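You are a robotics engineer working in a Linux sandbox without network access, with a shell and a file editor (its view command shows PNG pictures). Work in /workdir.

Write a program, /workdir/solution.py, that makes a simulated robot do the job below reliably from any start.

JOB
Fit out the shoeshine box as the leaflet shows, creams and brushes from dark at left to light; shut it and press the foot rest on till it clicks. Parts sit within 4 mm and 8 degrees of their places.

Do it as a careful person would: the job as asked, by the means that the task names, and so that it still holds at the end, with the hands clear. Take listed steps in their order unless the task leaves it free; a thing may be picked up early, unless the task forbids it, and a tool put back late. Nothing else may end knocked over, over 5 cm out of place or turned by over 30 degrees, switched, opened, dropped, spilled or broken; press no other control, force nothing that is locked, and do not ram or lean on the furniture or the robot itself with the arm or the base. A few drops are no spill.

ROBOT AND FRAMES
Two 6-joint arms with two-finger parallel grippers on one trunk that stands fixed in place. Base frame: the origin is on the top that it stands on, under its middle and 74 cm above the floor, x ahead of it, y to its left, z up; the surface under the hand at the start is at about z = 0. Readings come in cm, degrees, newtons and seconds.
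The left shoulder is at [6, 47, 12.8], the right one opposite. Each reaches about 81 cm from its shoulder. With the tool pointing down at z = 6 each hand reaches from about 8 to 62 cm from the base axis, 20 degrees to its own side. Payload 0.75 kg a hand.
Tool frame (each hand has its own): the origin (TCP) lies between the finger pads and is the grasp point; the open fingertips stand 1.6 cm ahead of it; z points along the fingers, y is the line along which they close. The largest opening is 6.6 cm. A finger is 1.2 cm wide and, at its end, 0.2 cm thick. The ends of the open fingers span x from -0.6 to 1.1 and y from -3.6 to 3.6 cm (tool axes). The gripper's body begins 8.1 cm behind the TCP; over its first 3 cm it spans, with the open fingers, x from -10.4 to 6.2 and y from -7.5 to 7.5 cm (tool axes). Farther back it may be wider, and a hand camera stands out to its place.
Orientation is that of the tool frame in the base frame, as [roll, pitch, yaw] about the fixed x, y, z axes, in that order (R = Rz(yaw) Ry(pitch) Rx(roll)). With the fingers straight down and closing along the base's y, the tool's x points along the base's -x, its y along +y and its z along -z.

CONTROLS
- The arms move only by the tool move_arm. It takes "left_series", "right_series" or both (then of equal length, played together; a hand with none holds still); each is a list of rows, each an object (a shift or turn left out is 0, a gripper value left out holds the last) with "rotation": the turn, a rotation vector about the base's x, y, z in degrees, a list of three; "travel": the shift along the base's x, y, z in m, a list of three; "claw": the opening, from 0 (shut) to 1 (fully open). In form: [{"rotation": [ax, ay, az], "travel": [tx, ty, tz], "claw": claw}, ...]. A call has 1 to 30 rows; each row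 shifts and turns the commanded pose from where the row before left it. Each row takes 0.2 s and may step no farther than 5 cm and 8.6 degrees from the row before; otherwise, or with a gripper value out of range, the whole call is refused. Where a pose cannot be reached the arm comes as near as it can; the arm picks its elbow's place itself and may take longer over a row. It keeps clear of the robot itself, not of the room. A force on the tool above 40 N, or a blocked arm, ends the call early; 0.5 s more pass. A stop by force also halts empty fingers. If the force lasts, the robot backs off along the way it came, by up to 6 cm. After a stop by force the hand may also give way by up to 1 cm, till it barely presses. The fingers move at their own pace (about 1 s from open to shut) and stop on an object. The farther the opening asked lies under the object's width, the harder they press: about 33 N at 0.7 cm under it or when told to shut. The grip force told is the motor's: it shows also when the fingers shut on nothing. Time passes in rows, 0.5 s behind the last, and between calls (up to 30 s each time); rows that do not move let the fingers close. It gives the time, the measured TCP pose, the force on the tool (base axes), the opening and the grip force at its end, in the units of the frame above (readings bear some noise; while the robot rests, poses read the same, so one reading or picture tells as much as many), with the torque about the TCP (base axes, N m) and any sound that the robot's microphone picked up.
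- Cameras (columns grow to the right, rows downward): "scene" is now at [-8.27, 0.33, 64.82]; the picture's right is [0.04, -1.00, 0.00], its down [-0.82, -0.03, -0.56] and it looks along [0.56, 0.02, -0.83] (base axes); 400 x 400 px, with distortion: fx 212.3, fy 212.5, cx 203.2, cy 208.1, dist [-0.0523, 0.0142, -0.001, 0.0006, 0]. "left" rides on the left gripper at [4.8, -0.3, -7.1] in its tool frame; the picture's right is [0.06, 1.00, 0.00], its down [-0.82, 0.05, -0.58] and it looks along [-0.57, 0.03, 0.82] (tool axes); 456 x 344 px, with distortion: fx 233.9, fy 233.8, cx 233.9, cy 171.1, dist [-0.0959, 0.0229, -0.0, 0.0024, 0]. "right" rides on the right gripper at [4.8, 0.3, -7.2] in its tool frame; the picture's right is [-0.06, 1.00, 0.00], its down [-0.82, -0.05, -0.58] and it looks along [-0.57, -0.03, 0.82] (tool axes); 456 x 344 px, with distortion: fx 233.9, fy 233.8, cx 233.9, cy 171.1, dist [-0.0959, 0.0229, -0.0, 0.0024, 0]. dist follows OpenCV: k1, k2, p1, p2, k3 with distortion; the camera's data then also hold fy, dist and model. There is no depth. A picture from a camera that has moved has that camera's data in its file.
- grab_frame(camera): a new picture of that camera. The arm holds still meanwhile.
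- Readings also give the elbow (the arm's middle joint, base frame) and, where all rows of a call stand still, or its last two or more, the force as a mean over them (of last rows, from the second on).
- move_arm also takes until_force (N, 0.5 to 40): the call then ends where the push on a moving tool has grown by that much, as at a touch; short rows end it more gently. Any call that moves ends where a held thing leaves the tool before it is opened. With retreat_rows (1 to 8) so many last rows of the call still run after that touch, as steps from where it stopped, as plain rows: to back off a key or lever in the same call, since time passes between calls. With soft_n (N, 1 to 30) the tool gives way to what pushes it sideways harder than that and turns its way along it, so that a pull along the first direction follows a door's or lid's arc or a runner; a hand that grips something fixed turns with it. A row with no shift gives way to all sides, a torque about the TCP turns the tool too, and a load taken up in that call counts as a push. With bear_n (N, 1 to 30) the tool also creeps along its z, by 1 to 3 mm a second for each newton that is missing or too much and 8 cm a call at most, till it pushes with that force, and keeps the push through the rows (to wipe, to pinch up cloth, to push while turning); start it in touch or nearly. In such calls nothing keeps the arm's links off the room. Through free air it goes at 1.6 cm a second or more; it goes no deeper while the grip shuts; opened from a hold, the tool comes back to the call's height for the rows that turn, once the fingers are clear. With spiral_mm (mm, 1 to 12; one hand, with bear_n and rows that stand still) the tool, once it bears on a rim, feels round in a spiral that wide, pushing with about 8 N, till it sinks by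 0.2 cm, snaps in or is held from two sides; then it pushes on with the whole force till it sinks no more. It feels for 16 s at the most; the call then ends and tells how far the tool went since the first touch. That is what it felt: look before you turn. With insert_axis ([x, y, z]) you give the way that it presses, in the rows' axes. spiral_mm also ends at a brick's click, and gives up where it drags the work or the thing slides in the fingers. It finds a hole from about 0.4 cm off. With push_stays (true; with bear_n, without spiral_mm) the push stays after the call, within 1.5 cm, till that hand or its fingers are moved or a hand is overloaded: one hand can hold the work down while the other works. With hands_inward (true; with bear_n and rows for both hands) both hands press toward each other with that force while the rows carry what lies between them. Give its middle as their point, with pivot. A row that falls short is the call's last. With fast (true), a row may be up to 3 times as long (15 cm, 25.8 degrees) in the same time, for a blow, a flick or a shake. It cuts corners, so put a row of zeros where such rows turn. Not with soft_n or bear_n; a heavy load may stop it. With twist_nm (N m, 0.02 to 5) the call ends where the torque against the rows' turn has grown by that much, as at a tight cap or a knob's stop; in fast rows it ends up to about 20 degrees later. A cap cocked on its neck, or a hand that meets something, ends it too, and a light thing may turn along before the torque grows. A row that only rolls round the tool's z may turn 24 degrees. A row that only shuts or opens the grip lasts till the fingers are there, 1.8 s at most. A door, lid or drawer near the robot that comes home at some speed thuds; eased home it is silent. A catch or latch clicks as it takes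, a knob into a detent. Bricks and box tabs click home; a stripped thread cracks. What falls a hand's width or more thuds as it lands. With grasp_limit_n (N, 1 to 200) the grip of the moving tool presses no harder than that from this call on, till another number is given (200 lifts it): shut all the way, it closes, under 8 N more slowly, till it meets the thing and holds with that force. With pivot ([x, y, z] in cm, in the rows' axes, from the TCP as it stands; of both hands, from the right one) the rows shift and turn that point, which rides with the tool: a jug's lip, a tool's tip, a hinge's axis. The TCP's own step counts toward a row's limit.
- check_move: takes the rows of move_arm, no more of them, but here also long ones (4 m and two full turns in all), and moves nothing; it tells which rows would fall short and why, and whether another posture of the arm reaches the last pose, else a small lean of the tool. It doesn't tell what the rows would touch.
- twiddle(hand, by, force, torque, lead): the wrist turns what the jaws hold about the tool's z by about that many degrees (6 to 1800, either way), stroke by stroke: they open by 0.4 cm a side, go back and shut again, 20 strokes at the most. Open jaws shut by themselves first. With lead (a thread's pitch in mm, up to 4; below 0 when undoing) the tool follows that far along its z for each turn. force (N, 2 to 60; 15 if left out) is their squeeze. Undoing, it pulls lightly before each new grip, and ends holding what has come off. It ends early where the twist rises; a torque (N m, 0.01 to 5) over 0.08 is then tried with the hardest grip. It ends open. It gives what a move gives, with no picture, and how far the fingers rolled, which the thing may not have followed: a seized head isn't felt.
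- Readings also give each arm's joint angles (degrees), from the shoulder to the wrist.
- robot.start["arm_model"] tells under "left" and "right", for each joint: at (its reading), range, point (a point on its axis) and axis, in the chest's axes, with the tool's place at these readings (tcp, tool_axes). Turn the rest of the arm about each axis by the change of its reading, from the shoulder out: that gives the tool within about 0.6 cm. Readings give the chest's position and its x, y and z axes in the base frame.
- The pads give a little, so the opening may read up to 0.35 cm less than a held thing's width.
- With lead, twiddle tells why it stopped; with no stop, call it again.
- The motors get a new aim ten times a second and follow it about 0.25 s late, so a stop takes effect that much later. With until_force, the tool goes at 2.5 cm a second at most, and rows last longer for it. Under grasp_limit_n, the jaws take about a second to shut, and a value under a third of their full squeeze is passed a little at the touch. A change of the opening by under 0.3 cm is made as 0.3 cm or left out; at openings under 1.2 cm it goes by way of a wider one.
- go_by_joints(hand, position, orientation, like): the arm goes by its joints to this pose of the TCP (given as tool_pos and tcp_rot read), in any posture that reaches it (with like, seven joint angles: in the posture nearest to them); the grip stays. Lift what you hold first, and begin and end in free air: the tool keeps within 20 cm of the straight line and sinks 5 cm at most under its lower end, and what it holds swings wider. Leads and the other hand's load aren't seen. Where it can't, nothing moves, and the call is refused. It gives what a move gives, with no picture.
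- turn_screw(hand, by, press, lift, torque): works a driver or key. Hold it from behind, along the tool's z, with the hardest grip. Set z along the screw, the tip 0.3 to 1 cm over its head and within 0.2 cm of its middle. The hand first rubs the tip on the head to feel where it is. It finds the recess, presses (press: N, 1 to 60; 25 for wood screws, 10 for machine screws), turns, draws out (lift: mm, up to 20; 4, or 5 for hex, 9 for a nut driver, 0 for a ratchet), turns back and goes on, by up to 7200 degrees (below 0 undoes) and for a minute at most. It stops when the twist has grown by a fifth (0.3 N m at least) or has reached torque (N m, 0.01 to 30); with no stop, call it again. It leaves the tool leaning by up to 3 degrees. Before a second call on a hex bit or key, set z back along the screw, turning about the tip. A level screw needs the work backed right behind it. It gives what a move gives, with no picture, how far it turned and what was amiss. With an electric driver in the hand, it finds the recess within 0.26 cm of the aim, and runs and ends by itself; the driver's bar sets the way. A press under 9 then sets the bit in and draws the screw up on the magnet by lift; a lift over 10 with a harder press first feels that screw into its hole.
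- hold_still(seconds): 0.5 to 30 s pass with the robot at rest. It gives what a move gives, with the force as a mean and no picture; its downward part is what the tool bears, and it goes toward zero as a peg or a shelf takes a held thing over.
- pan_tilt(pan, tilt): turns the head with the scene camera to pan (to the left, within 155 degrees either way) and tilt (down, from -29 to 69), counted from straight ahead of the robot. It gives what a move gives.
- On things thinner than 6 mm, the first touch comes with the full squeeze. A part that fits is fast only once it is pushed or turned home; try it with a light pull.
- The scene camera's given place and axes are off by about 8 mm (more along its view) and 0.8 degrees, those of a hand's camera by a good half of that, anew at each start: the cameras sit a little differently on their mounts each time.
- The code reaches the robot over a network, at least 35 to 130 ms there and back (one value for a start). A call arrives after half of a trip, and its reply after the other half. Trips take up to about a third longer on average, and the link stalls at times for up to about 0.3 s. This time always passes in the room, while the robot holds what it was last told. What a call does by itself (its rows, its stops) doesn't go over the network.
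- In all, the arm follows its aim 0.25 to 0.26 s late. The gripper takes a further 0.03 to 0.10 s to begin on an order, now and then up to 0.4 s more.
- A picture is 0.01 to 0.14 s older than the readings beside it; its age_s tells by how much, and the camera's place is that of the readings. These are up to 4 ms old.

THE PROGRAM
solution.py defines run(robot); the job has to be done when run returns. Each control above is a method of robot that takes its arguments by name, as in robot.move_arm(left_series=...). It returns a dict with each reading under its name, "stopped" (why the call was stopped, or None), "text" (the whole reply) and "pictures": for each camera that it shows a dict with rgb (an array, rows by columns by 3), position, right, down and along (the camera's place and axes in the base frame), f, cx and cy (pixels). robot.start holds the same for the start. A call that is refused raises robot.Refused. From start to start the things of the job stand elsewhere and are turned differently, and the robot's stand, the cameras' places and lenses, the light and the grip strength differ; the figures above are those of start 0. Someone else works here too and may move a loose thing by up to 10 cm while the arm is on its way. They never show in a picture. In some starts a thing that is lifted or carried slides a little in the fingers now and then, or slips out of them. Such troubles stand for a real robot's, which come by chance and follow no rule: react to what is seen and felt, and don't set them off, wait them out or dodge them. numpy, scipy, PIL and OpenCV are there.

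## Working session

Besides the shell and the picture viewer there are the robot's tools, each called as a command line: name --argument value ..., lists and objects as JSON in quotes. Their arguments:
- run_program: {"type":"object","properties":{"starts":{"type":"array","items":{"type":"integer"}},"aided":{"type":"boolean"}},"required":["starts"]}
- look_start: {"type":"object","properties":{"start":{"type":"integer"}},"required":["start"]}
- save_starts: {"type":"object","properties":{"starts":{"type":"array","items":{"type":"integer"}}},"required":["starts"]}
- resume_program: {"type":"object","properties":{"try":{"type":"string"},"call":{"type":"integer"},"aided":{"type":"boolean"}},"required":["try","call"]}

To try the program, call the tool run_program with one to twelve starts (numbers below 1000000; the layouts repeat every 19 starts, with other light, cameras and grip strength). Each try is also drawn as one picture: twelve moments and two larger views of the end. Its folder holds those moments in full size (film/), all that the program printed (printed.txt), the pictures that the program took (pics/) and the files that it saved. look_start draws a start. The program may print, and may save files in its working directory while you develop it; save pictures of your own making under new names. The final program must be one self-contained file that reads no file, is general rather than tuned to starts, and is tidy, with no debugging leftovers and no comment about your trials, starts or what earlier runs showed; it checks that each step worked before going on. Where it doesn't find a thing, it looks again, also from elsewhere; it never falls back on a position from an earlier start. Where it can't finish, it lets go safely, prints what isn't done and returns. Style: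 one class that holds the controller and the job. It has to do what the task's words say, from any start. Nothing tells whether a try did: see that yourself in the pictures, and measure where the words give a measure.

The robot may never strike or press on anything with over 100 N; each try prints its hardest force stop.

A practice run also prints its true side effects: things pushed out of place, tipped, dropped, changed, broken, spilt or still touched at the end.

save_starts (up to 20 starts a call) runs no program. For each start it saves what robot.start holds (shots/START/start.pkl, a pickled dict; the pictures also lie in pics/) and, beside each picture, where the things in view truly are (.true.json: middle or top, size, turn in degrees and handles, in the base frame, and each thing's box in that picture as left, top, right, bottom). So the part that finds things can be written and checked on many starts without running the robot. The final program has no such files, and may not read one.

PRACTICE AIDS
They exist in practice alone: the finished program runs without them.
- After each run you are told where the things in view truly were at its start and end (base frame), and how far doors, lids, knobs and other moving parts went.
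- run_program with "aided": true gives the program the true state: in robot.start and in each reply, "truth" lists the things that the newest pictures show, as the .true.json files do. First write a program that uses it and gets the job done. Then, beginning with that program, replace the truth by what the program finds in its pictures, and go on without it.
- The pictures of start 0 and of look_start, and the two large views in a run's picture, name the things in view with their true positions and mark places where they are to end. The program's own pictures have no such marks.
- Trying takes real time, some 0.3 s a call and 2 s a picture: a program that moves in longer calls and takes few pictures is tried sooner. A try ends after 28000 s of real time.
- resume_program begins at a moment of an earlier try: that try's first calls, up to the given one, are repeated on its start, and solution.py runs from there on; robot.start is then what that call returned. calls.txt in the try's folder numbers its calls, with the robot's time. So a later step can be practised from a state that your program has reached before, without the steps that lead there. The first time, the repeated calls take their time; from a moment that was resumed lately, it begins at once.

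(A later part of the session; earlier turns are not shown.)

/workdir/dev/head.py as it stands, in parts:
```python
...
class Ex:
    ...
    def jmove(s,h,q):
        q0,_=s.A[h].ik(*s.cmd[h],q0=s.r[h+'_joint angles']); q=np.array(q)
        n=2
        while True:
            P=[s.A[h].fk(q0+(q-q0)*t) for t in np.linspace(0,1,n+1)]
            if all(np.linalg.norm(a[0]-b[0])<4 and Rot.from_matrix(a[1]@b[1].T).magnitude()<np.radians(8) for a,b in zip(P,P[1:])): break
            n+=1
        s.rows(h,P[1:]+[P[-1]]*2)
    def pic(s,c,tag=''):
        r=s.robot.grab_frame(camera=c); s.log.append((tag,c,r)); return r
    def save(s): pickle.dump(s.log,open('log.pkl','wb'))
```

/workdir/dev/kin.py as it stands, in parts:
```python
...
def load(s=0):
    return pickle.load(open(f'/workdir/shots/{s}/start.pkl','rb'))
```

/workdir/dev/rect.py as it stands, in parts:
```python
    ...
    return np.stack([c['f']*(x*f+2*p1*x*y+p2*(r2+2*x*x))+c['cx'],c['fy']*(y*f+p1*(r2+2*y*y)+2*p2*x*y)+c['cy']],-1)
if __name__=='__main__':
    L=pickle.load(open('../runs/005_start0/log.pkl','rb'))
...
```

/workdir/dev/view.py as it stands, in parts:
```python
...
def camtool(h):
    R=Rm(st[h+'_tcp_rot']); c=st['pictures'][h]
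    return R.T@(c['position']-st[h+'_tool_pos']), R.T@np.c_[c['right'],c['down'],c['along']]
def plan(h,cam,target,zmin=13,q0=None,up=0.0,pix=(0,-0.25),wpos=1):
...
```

View /workdir/pics/l1.png

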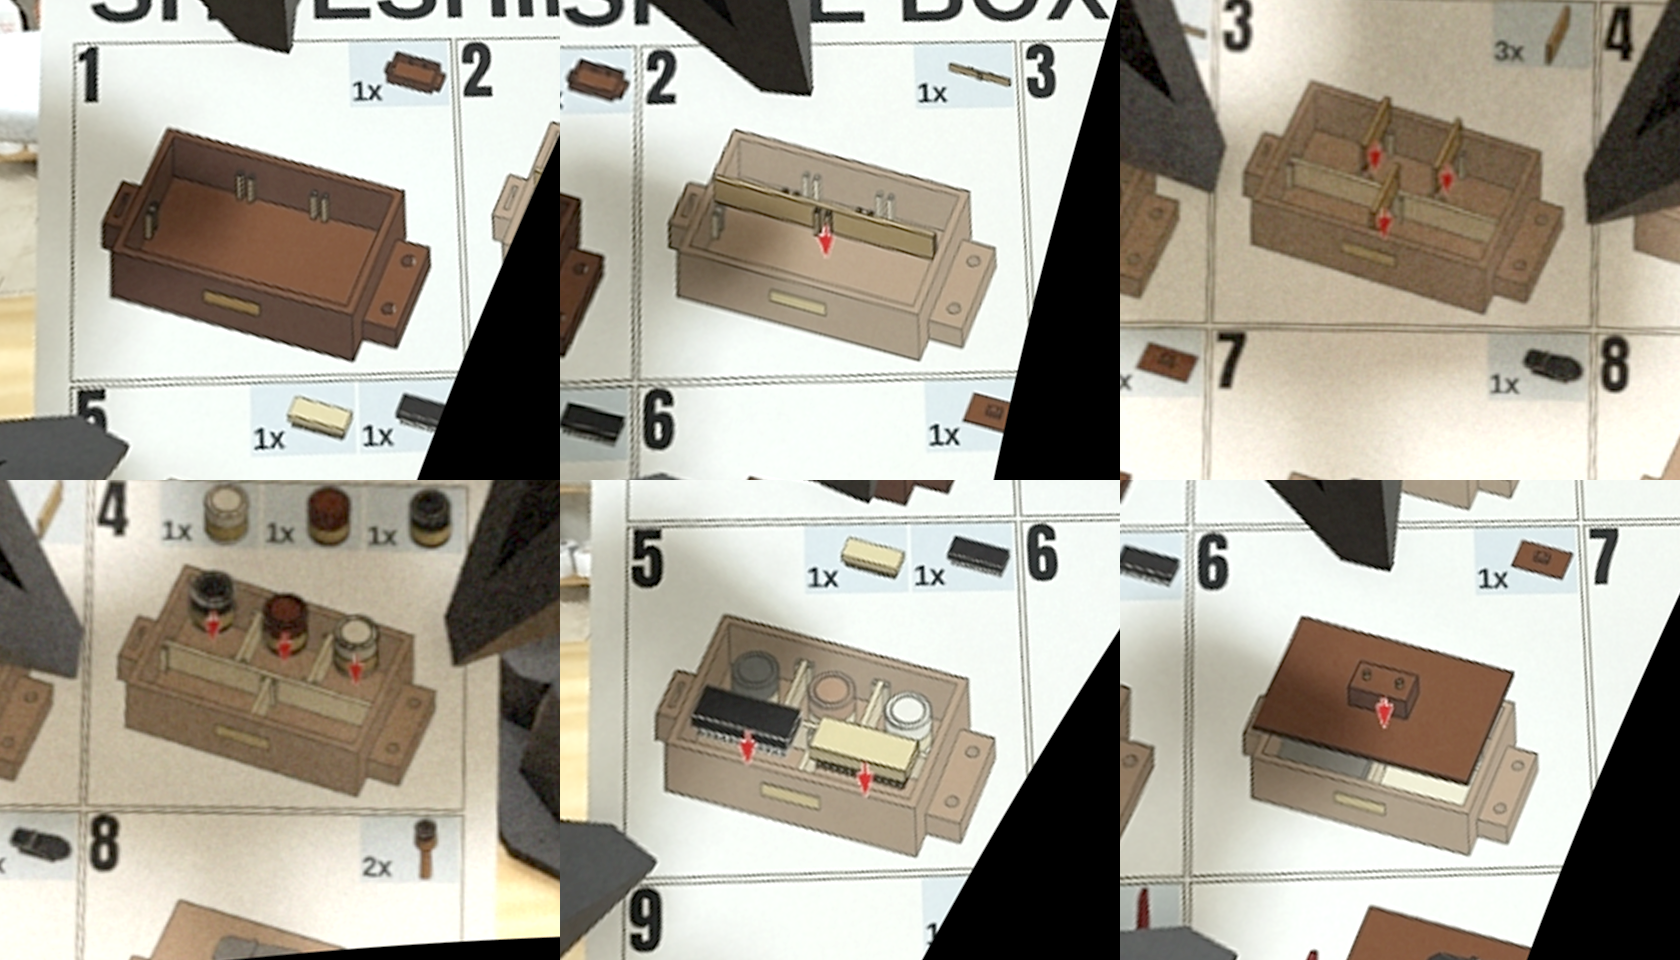

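View /workdir/pics/l2.png

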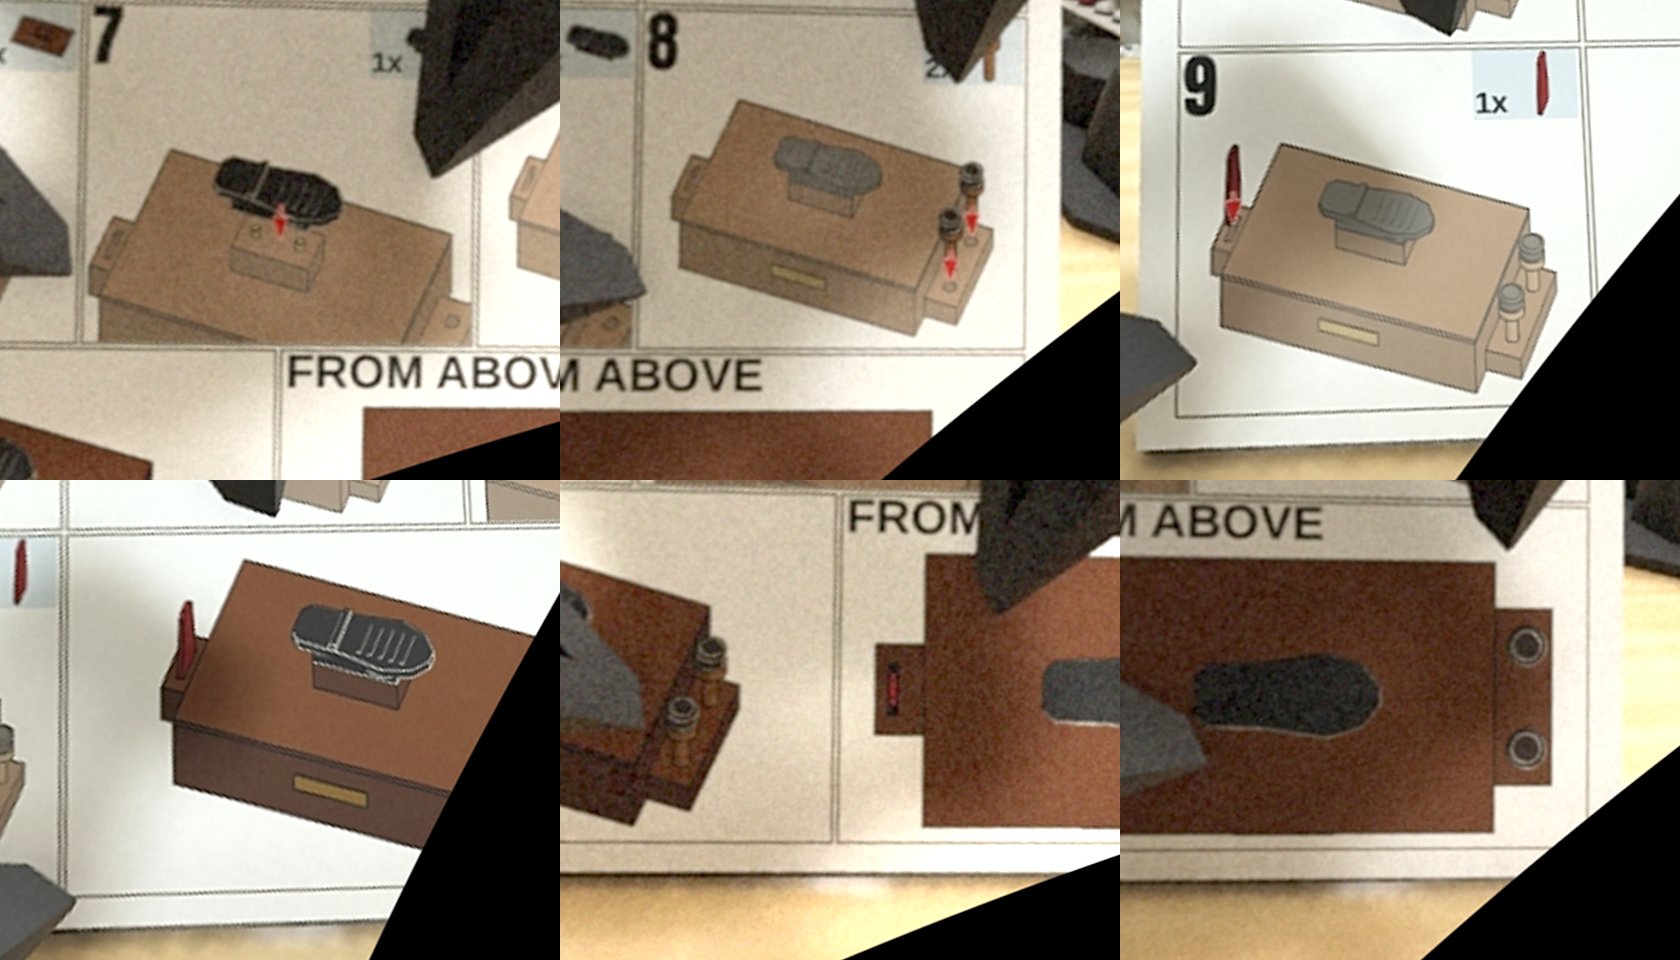

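```bash
cd /workdir
cd dev; cat > v3.py <<'E'
from view import *
out=[]
q0={'right':[45,35,0,50,0,90,45],'left':[40,35,0,50,0,90,40]}
V=[('right',(44,-14,26),(47,-1,3)),('right',(50,-14,20),(47,-2,3)),('right',(56,-14,20),(45,-4,3)),('right',(40,-8,20),(51,-2,3)),('right',(45,-20,18),(47,-13,6)),('right',(52,-12,18),(63,-4,3)),('right',(40,-30,22),(50.5,-30,3)),('right',(50,-42,18),(50.5,-30,4)),('right',(45,-30,15),(50.5,-30,6)),
('left',(44,16,26),(47,2,3)),('left',(50,14,20),(47,2,3)),('left',(56,16,20),(44,4,3)),('left',(46,20,19),(47,14,6)),('left',(56,16,20),(63,4,3)),('left',(55,28,22),(63,23,3)),('left',(56,36,22),(60,37,3)),('left',(48,28,24),(56.5,24,6)),('left',(42,38,22),(49,32,4)),('left',(32,30,20),(39,26,3)),('left',(39,50,18),(39,37,6)),('left',(28,42,18),(39,39,6)),('left',(62,48,14),(62,30,3))]
for h,c,t in V:
    q,p,R,cost=plan(h,c,t,zmin=12 if h=='right' else 14,q0=q0[h],wpos=0.5,pix=(0,-0.25))
    tc,Rc=camtool(h)
    print(h,q,p,R[:,2],round(cost,1), p+R@tc)
    out.append((h,q.round(1).tolist()))
print(out)
open('V.txt','w').write(repr(out))
E
python3 v3.py | head -30 | cut -c1-160
```

```text
right [ 40.47  43.22   0.    30.    10.39 102.   -23.48] [45.71 -8.5  19.67] [-0.05  0.19 -0.98] 0.0 [ 43.95 -14.02  25.98]
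right [ 37.86  49.11   0.    30.    14.32  95.96 -63.51] [48.51 -7.75 14.34] [-0.09  0.24 -0.97] 0.1 [ 49.94 -14.01  20.  ]
right [  32.04   49.59    0.     30.     23.12   96.79 -126.47] [ 50.35 -10.06  14.8 ] [-0.17  0.36 -0.92] 0.3 [ 55.86 -14.06  20.  ]
right [46.06 34.44  0.   56.95  0.7  71.76 27.71] [45.86 -5.33 14.35] [ 0.19  0.22 -0.96] 0.0 [40.   -7.99 20.01]
right [ 33.41  32.44   0.    64.27  12.83  79.86 -27.47] [ 47.16 -14.64  11.99] [-0.07  0.22 -0.97] 0.1 [ 44.95 -20.05  18.25]
right [33.25 51.72  0.   30.   10.74 75.77 16.44] [58.   -8.61 12.95] [ 0.22  0.36 -0.91] 0.0 [ 51.97 -11.99  17.99]
right [24.2  10.15  0.   91.23 -2.38 71.18 23.79] [ 45.69 -30.04  15.6 ] [ 0.13  0.02 -0.99] 0.0 [ 40.02 -29.99  22.01]
right [  1.24  35.96   0.    63.92  30.61  98.62 -33.32] [ 51.92 -35.96  12.23] [-0.3   0.5  -0.81] 0.1 [ 50.01 -41.96  18.03]
right [22.64 17.64  0.   87.78 -3.11 66.31 21.69] [ 49.37 -30.    11.89] [ 0.15  0.01 -0.99] 1.6 [ 43.58 -29.98  18.2 ]
left [ 36.64  39.17   0.    38.18  16.03  98.98 -16.35] [46.05 10.41 19.71] [-0.12 -0.25 -0.96] 0.0 [43.98 15.99 26.  ]
left [ 37.89  49.19   0.    30.    14.31  95.87 -63.27] [48.5   7.68 14.26] [-0.09 -0.24 -0.97] 0.1 [49.94 14.01 20.  ]
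left [  30.13   49.45    0.     30.     25.76   99.21 -118.88] [50.37 11.33 15.26] [-0.21 -0.37 -0.9 ] 0.2 [55.88 16.04 20.  ]
left [ 35.76  33.51   0.    57.83   4.56  88.35 -40.04] [46.98 15.52 13.94] [-0.04 -0.07 -1.  ] 0.6 [45.85 20.59 20.87]
left [ 35.79  49.97   0.    30.    -1.56  76.7  -54.03] [58.43  9.83 14.46] [ 0.34 -0.21 -0.92] 0.1 [55.94 16.02 19.97]
left [ 23.64  47.65   0.    30.    -3.12  95.95 -22.24] [59.32 24.82 15.23] [ 0.12  0.   -0.99] 0.0 [54.91 28.03 21.96]
left [  6.29  45.15   0.    37.28  10.51 101.23  41.52] [59.2  37.54 14.1 ] [-0.09 -0.17 -0.98] 0.0 [55.98 35.99 21.99]
left [21.55 27.76  0.   61.34  6.12 84.21  7.33] [53.2  26.07 17.35] [ 0.07 -0.14 -0.99] 0.0 [48.   27.98 24.01]
left [ 11.37  11.69   0.    90.09  11.14  76.02 -13.55] [46.57 35.01 15.27] [ 0.   -0.19 -0.98] 0.1 [42.01 37.97 22.02]
left [ 31.86   0.27   0.   107.     1.35  68.89   2.07] [36.43 27.56 13.97] [ 0.05 -0.05 -1.  ] 0.2 [31.81 30.09 20.85]
left [ -7.6    6.49   0.   103.96  25.41  84.4  -83.72] [39.82 42.88 13.98] [-0.16 -0.45 -0.88] 0.3 [39.   50.17 18.59]
left [ 12.91 -22.83   0.   132.71   1.03  48.95  -6.06] [34.49 40.18 13.96] [ 0.35 -0.09 -0.93] 0.3 [27.65 42.06 18.95]
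left [ -4.67  50.75   0.    32.38  32.32  99.78 -89.62] [62.09 41.   13.87] [-0.03 -0.53 -0.85] 1.9 [61.97 48.9  17.44]
[('right', [40.5, 43.2, 0.0, 30.0, 10.4, 102.0, -23.5]), ('right', [37.9, 49.1, 0.0, 30.0, 14.3, 96.0, -63.5]), ('right', [32.0, 49.6, 0.0, 30.0, 23.1, 96.8, -1
```

```bash
cd /workdir/dev; cat head.py > ../solution.py; cat >> ../solution.py <<E
def run(robot):
    e=Ex(robot)
    V=$(cat V.txt)
    for h,q in V[:9]:
        e.jmove(h,q); e.pic(h)
    e.jmove('right',[10,15,0,70,0,100,0])
    e.jmove('left',[25,15,0,70,0,100,0])
    for h,q in V[9:]:
        e.jmove(h,q); e.pic(h)
    e.pic('scene')
    e.save()
E
cat > mont.py <<'E'
import sys,pickle,numpy as np,cv2
from PIL import Image
def mont(ims,cols,out,labels=None):
    h=max(i.shape[0] for i in ims); w=max(i.shape[1] for i in ims); rows=(len(ims)+cols-1)//cols
    W=np.zeros((rows*h,cols*w,3),np.uint8)
    for k,i in enumerate(ims):
        i=i.copy()
        if labels is not None: cv2.putText(i,str(labels[k]),(4,16),cv2.FONT_HERSHEY_SIMPLEX,0.5,(255,255,0),1)
        W[k//cols*h:k//cols*h+i.shape[0],k%cols*w:k%cols*w+i.shape[1]]=i
    Image.fromarray(W).save(out)
def bright(im,g=0.7): return (255*np.clip(im/np.percentile(im,99),0,1)**g).astype(np.uint8)
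if __name__=='__main__':
    L=pickle.load(open(sys.argv[1],'rb')); sc=float(sys.argv[2]); cols=int(sys.argv[3]); idx=[int(a) for a in sys.argv[4:]]
    mont([cv2.resize(bright(L[i][2]['pictures'][L[i][1]]['rgb']),None,fx=sc,fy=sc,interpolation=cv2.INTER_CUBIC) for i in idx],cols,'/workdir/pics/m.png',idx)
E
```

```text
(no output)
```

run_program --starts '[0]'

```text
start 0: the program ran to its end; ended at 65 s after 47 calls; force stops 0; side effects: none; picture: runs/006_start0/film.png
truly, at the start (base frame, cm): long divider middle [63.0, -1.0, 2.9], turned 90.0 degrees; short divider middle [39.0, 21.0, 2.9], turned 90.0 degrees; short divider middle [39.0, 26.0, 2.9], turned 90.0 degrees; short divider middle [39.0, 31.0, 2.9], turned 90.0 degrees; black shoe cream middle [49.0, 30.5, 3.5], turned 90.0 degrees; brown shoe cream middle [49.0, 38.5, 3.5], turned 90.0 degrees; white shoe cream middle [49.0, 22.5, 3.5], turned 90.0 degrees; black shine brush middle [63.2, 37.5, 2.6], turned 90.0 degrees; cream shine brush middle [56.0, 37.5, 2.6], turned 90.0 degrees; round dauber middle [56.5, 21.0, 5.5], turned 90.0 degrees; round dauber middle [56.5, 27.0, 5.5], turned 90.0 degrees; shoe horn middle [39.0, 39.0, 6.2], turned 90.0 degrees; shoeshine lid middle [50.5, -29.8, 3.7], turned 180.0 degrees; foot rest middle [63.3, 23.1, 2.3], turned 90.0 degrees; shoeshine box leaflet middle [19.7, 5.7, 13.3], turned 84.0 degrees; shoeshine box middle [47.0, -0.2, 4.6], turned 90.0 degrees
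truly, at the end (base frame, cm): long divider middle [63.0, -1.0, 2.9], turned 90.0 degrees; short divider middle [39.0, 21.0, 2.9], turned 90.0 degrees; short divider middle [39.0, 26.0, 2.9], turned 90.0 degrees; short divider middle [39.0, 31.0, 2.9], turned 90.0 degrees; black shoe cream middle [49.0, 30.5, 3.5], turned 90.0 degrees; brown shoe cream middle [49.0, 38.5, 3.5], turned 90.0 degrees; white shoe cream middle [49.0, 22.5, 3.5], turned 90.0 degrees; black shine brush middle [63.2, 37.5, 2.6], turned 90.0 degrees; cream shine brush middle [56.0, 37.5, 2.6], turned 90.0 degrees; round dauber middle [56.5, 21.0, 5.5], turned 90.0 degrees; round dauber middle [56.5, 27.0, 5.5], turned 90.0 degrees; shoe horn middle [39.0, 39.0, 6.2], turned 90.0 degrees; shoeshine lid middle [46.3, -27.5, 3.7], turned 180.0 degrees; foot rest middle [63.3, 23.1, 2.3], turned 90.0 degrees; yellow t-shirt middle [32.6, -56.4, 3.2], its own corners (two of the hem, then the upper outer ends) [[41.4, -55.6, 0.2], [34.1, -56.9, 0.1], [28.1, -46.6, 0.1], [38.5, -64.0, 0.1]], the middle of its top edge [23.9, -54.1, 0.2], 22% lying open; blue work board middle [50.5, 4.0, 1.6], turned 90.0 degrees
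2 ] [-2.18  2.76  0.42] [32.2, 55.2, 0.0, 21.3, 23.2, 102.9, -124.1] [2.3, 1.2, -0.7]
right t 12.6 err [ 0.08 -0.4  -1.24] [-0.51  1.4   0.28] [45.5, 35.1, 0.0, 57.9, 1.6, 71.6, 26.7] [4.4, 4.5, 1.1]
right t 14.9 err [-0.22  0.   -1.12] [-0.04  2.5  -0.21] [33.0, 34.0, 0.0, 63.8, 14.1, 81.0, -27.5] [2.5, 2.8, -0.4]
right t 17.3 err [-0.65 -0.16 -0.6 ] [0.32 0.93 0.89] [33.0, 49.5, 0.0, 35.2, 12.0, 73.6, 14.9] [-6.9, -3.6, -0.7]
right t 20.0 err [-0.16  0.07 -0.55] [0.51 0.93 0.77] [23.9, 10.5, 0.0, 91.6, -1.4, 71.1, 22.6] [4.1, 2.8, -0.1]
right t 22.8 err [-0.33 -0.13 -0.  ] [ 0.84  1.45 -0.45] [0.7, 36.1, 0.0, 64.2, 31.5, 99.5, -32.9] [-5.9, 0.7, -0.9]
right t 25.5 err [-0.15 -0.35 -0.66] [0.68 1.34 0.35] [21.7, 18.0, 0.0, 88.3, -1.7, 66.3, 20.1] [4.9, 0.6, 0.1]
right t 27.4 err [-0.11  0.01 -0.63] [ 0.6   1.85 -0.13] [9.6, 15.9, 0.0, 70.0, 0.9, 100.9, -0.2] [-0.4, 1.3, -1.0]
left t 31.2 err [-0.21  0.14 -0.13] [ 1.12  0.48 -0.28] [25.3, 15.2, 0.0, 70.0, -0.8, 100.8, -0.1] [-5.4, 2.0, -2.0]
left t 33.2 err [-0.2   0.33 -0.43] [1.06 0.3  0.67] [36.7, 38.4, 0.0, 40.2, 15.3, 98.5, -15.9] [-6.3, 3.9, -2.1]
left t 35.6 err [ 0.05  0.29 -0.43] [0.17 0.88 1.12] [37.5, 49.0, 0.0, 31.2, 14.6, 95.5, -62.6] [-6.3, 5.5, -0.6]
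left t 38.1 err [-0.16 -0.08 -0.41] [-0.11  1.63  0.32] [30.0, 50.7, 0.0, 28.7, 26.8, 100.3, -118.0] [-5.6, 3.2, -1.9]
left t 41.4 err [ 0.17  0.09 -1.24] [0.74 0.63 0.16] [35.7, 34.7, 0.0, 58.0, 4.4, 87.9, -40.0] [7.1, -3.9, 0.5]
left t 43.4 err [-0.08  0.13 -0.98] [0.27 0.78 0.64] [35.8, 50.0, 0.0, 31.6, -1.6, 75.9, -53.3] [-7.4, 4.9, -1.4]
left t 45.7 err [-0.14  0.04 -1.89] [ 1.2   1.63 -0.6 ] [23.8, 48.8, 0.0, 31.3, -3.6, 95.4, -22.7] [4.4, -1.8, -1.2]
left t 49.0 err [-0.09 -0.09 -1.36] [ 1.52  2.03 -0.35] [6.9, 47.6, 0.0, 35.4, 9.3, 102.9, 41.9] [9.2, -0.6, 1.4]
left t 51.6 err [ 0.2  -0.   -1.15] [1.57 1.22 0.59] [21.8, 29.7, 0.0, 60.1, 5.0, 85.1, 8.3] [6.7, -2.9, 1.7]
left t 53.3 err [ 0.3  -0.06 -0.42] [1.03 0.59 0.37] [11.9, 12.9, 0.0, 89.0, 10.1, 76.5, -12.4] [4.8, -1.7, -0.4]
left t 55.2 err [ 0.14 -0.1  -0.21] [ 1.06  0.27 -0.03] [32.3, 1.2, 0.0, 106.2, 0.5, 69.5, 2.7] [3.9, -2.2, 0.4]
left t 58.0 err [-0.35  0.07  0.08] [-0.1   0.06  0.92] [-7.9, 5.7, 0.0, 104.9, 25.7, 84.2, -83.3] [-3.5, 0.1, -0.7]
left t 60.9 err [-0.05  0.17  0.18] [ 0.65 -0.02  0.17] [13.1, -23.0, 0.0, 132.4, 0.1, 49.7, -5.4] [2.8, -0.3, -0.4]
left t 64.4 err [-0.27 -0.31 -0.49] [-0.49  1.08  0.58] [-4.5, 50.2, 0.0, 34.4, 32.7, 99.0, -89.2] [-8.3, -1.4, -2.1]
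```

```bash
cd /workdir/dev; python3 mont.py ../runs/006_start0/log.pkl 1.3 3 0 1 2 3 4 5 6 7 8; cp ../pics/m.png ../pics/m1.png; python3 mont.py ../runs/006_start0/log.pkl 1.3 3 9 10 11 12 13 14 15 16 17;  cp ../pics/m.png ../pics/m2.png;python3 mont.py ../runs/006_start0/log.pkl 1.3 2 18 19 20 21
```

```text
(no output)
```

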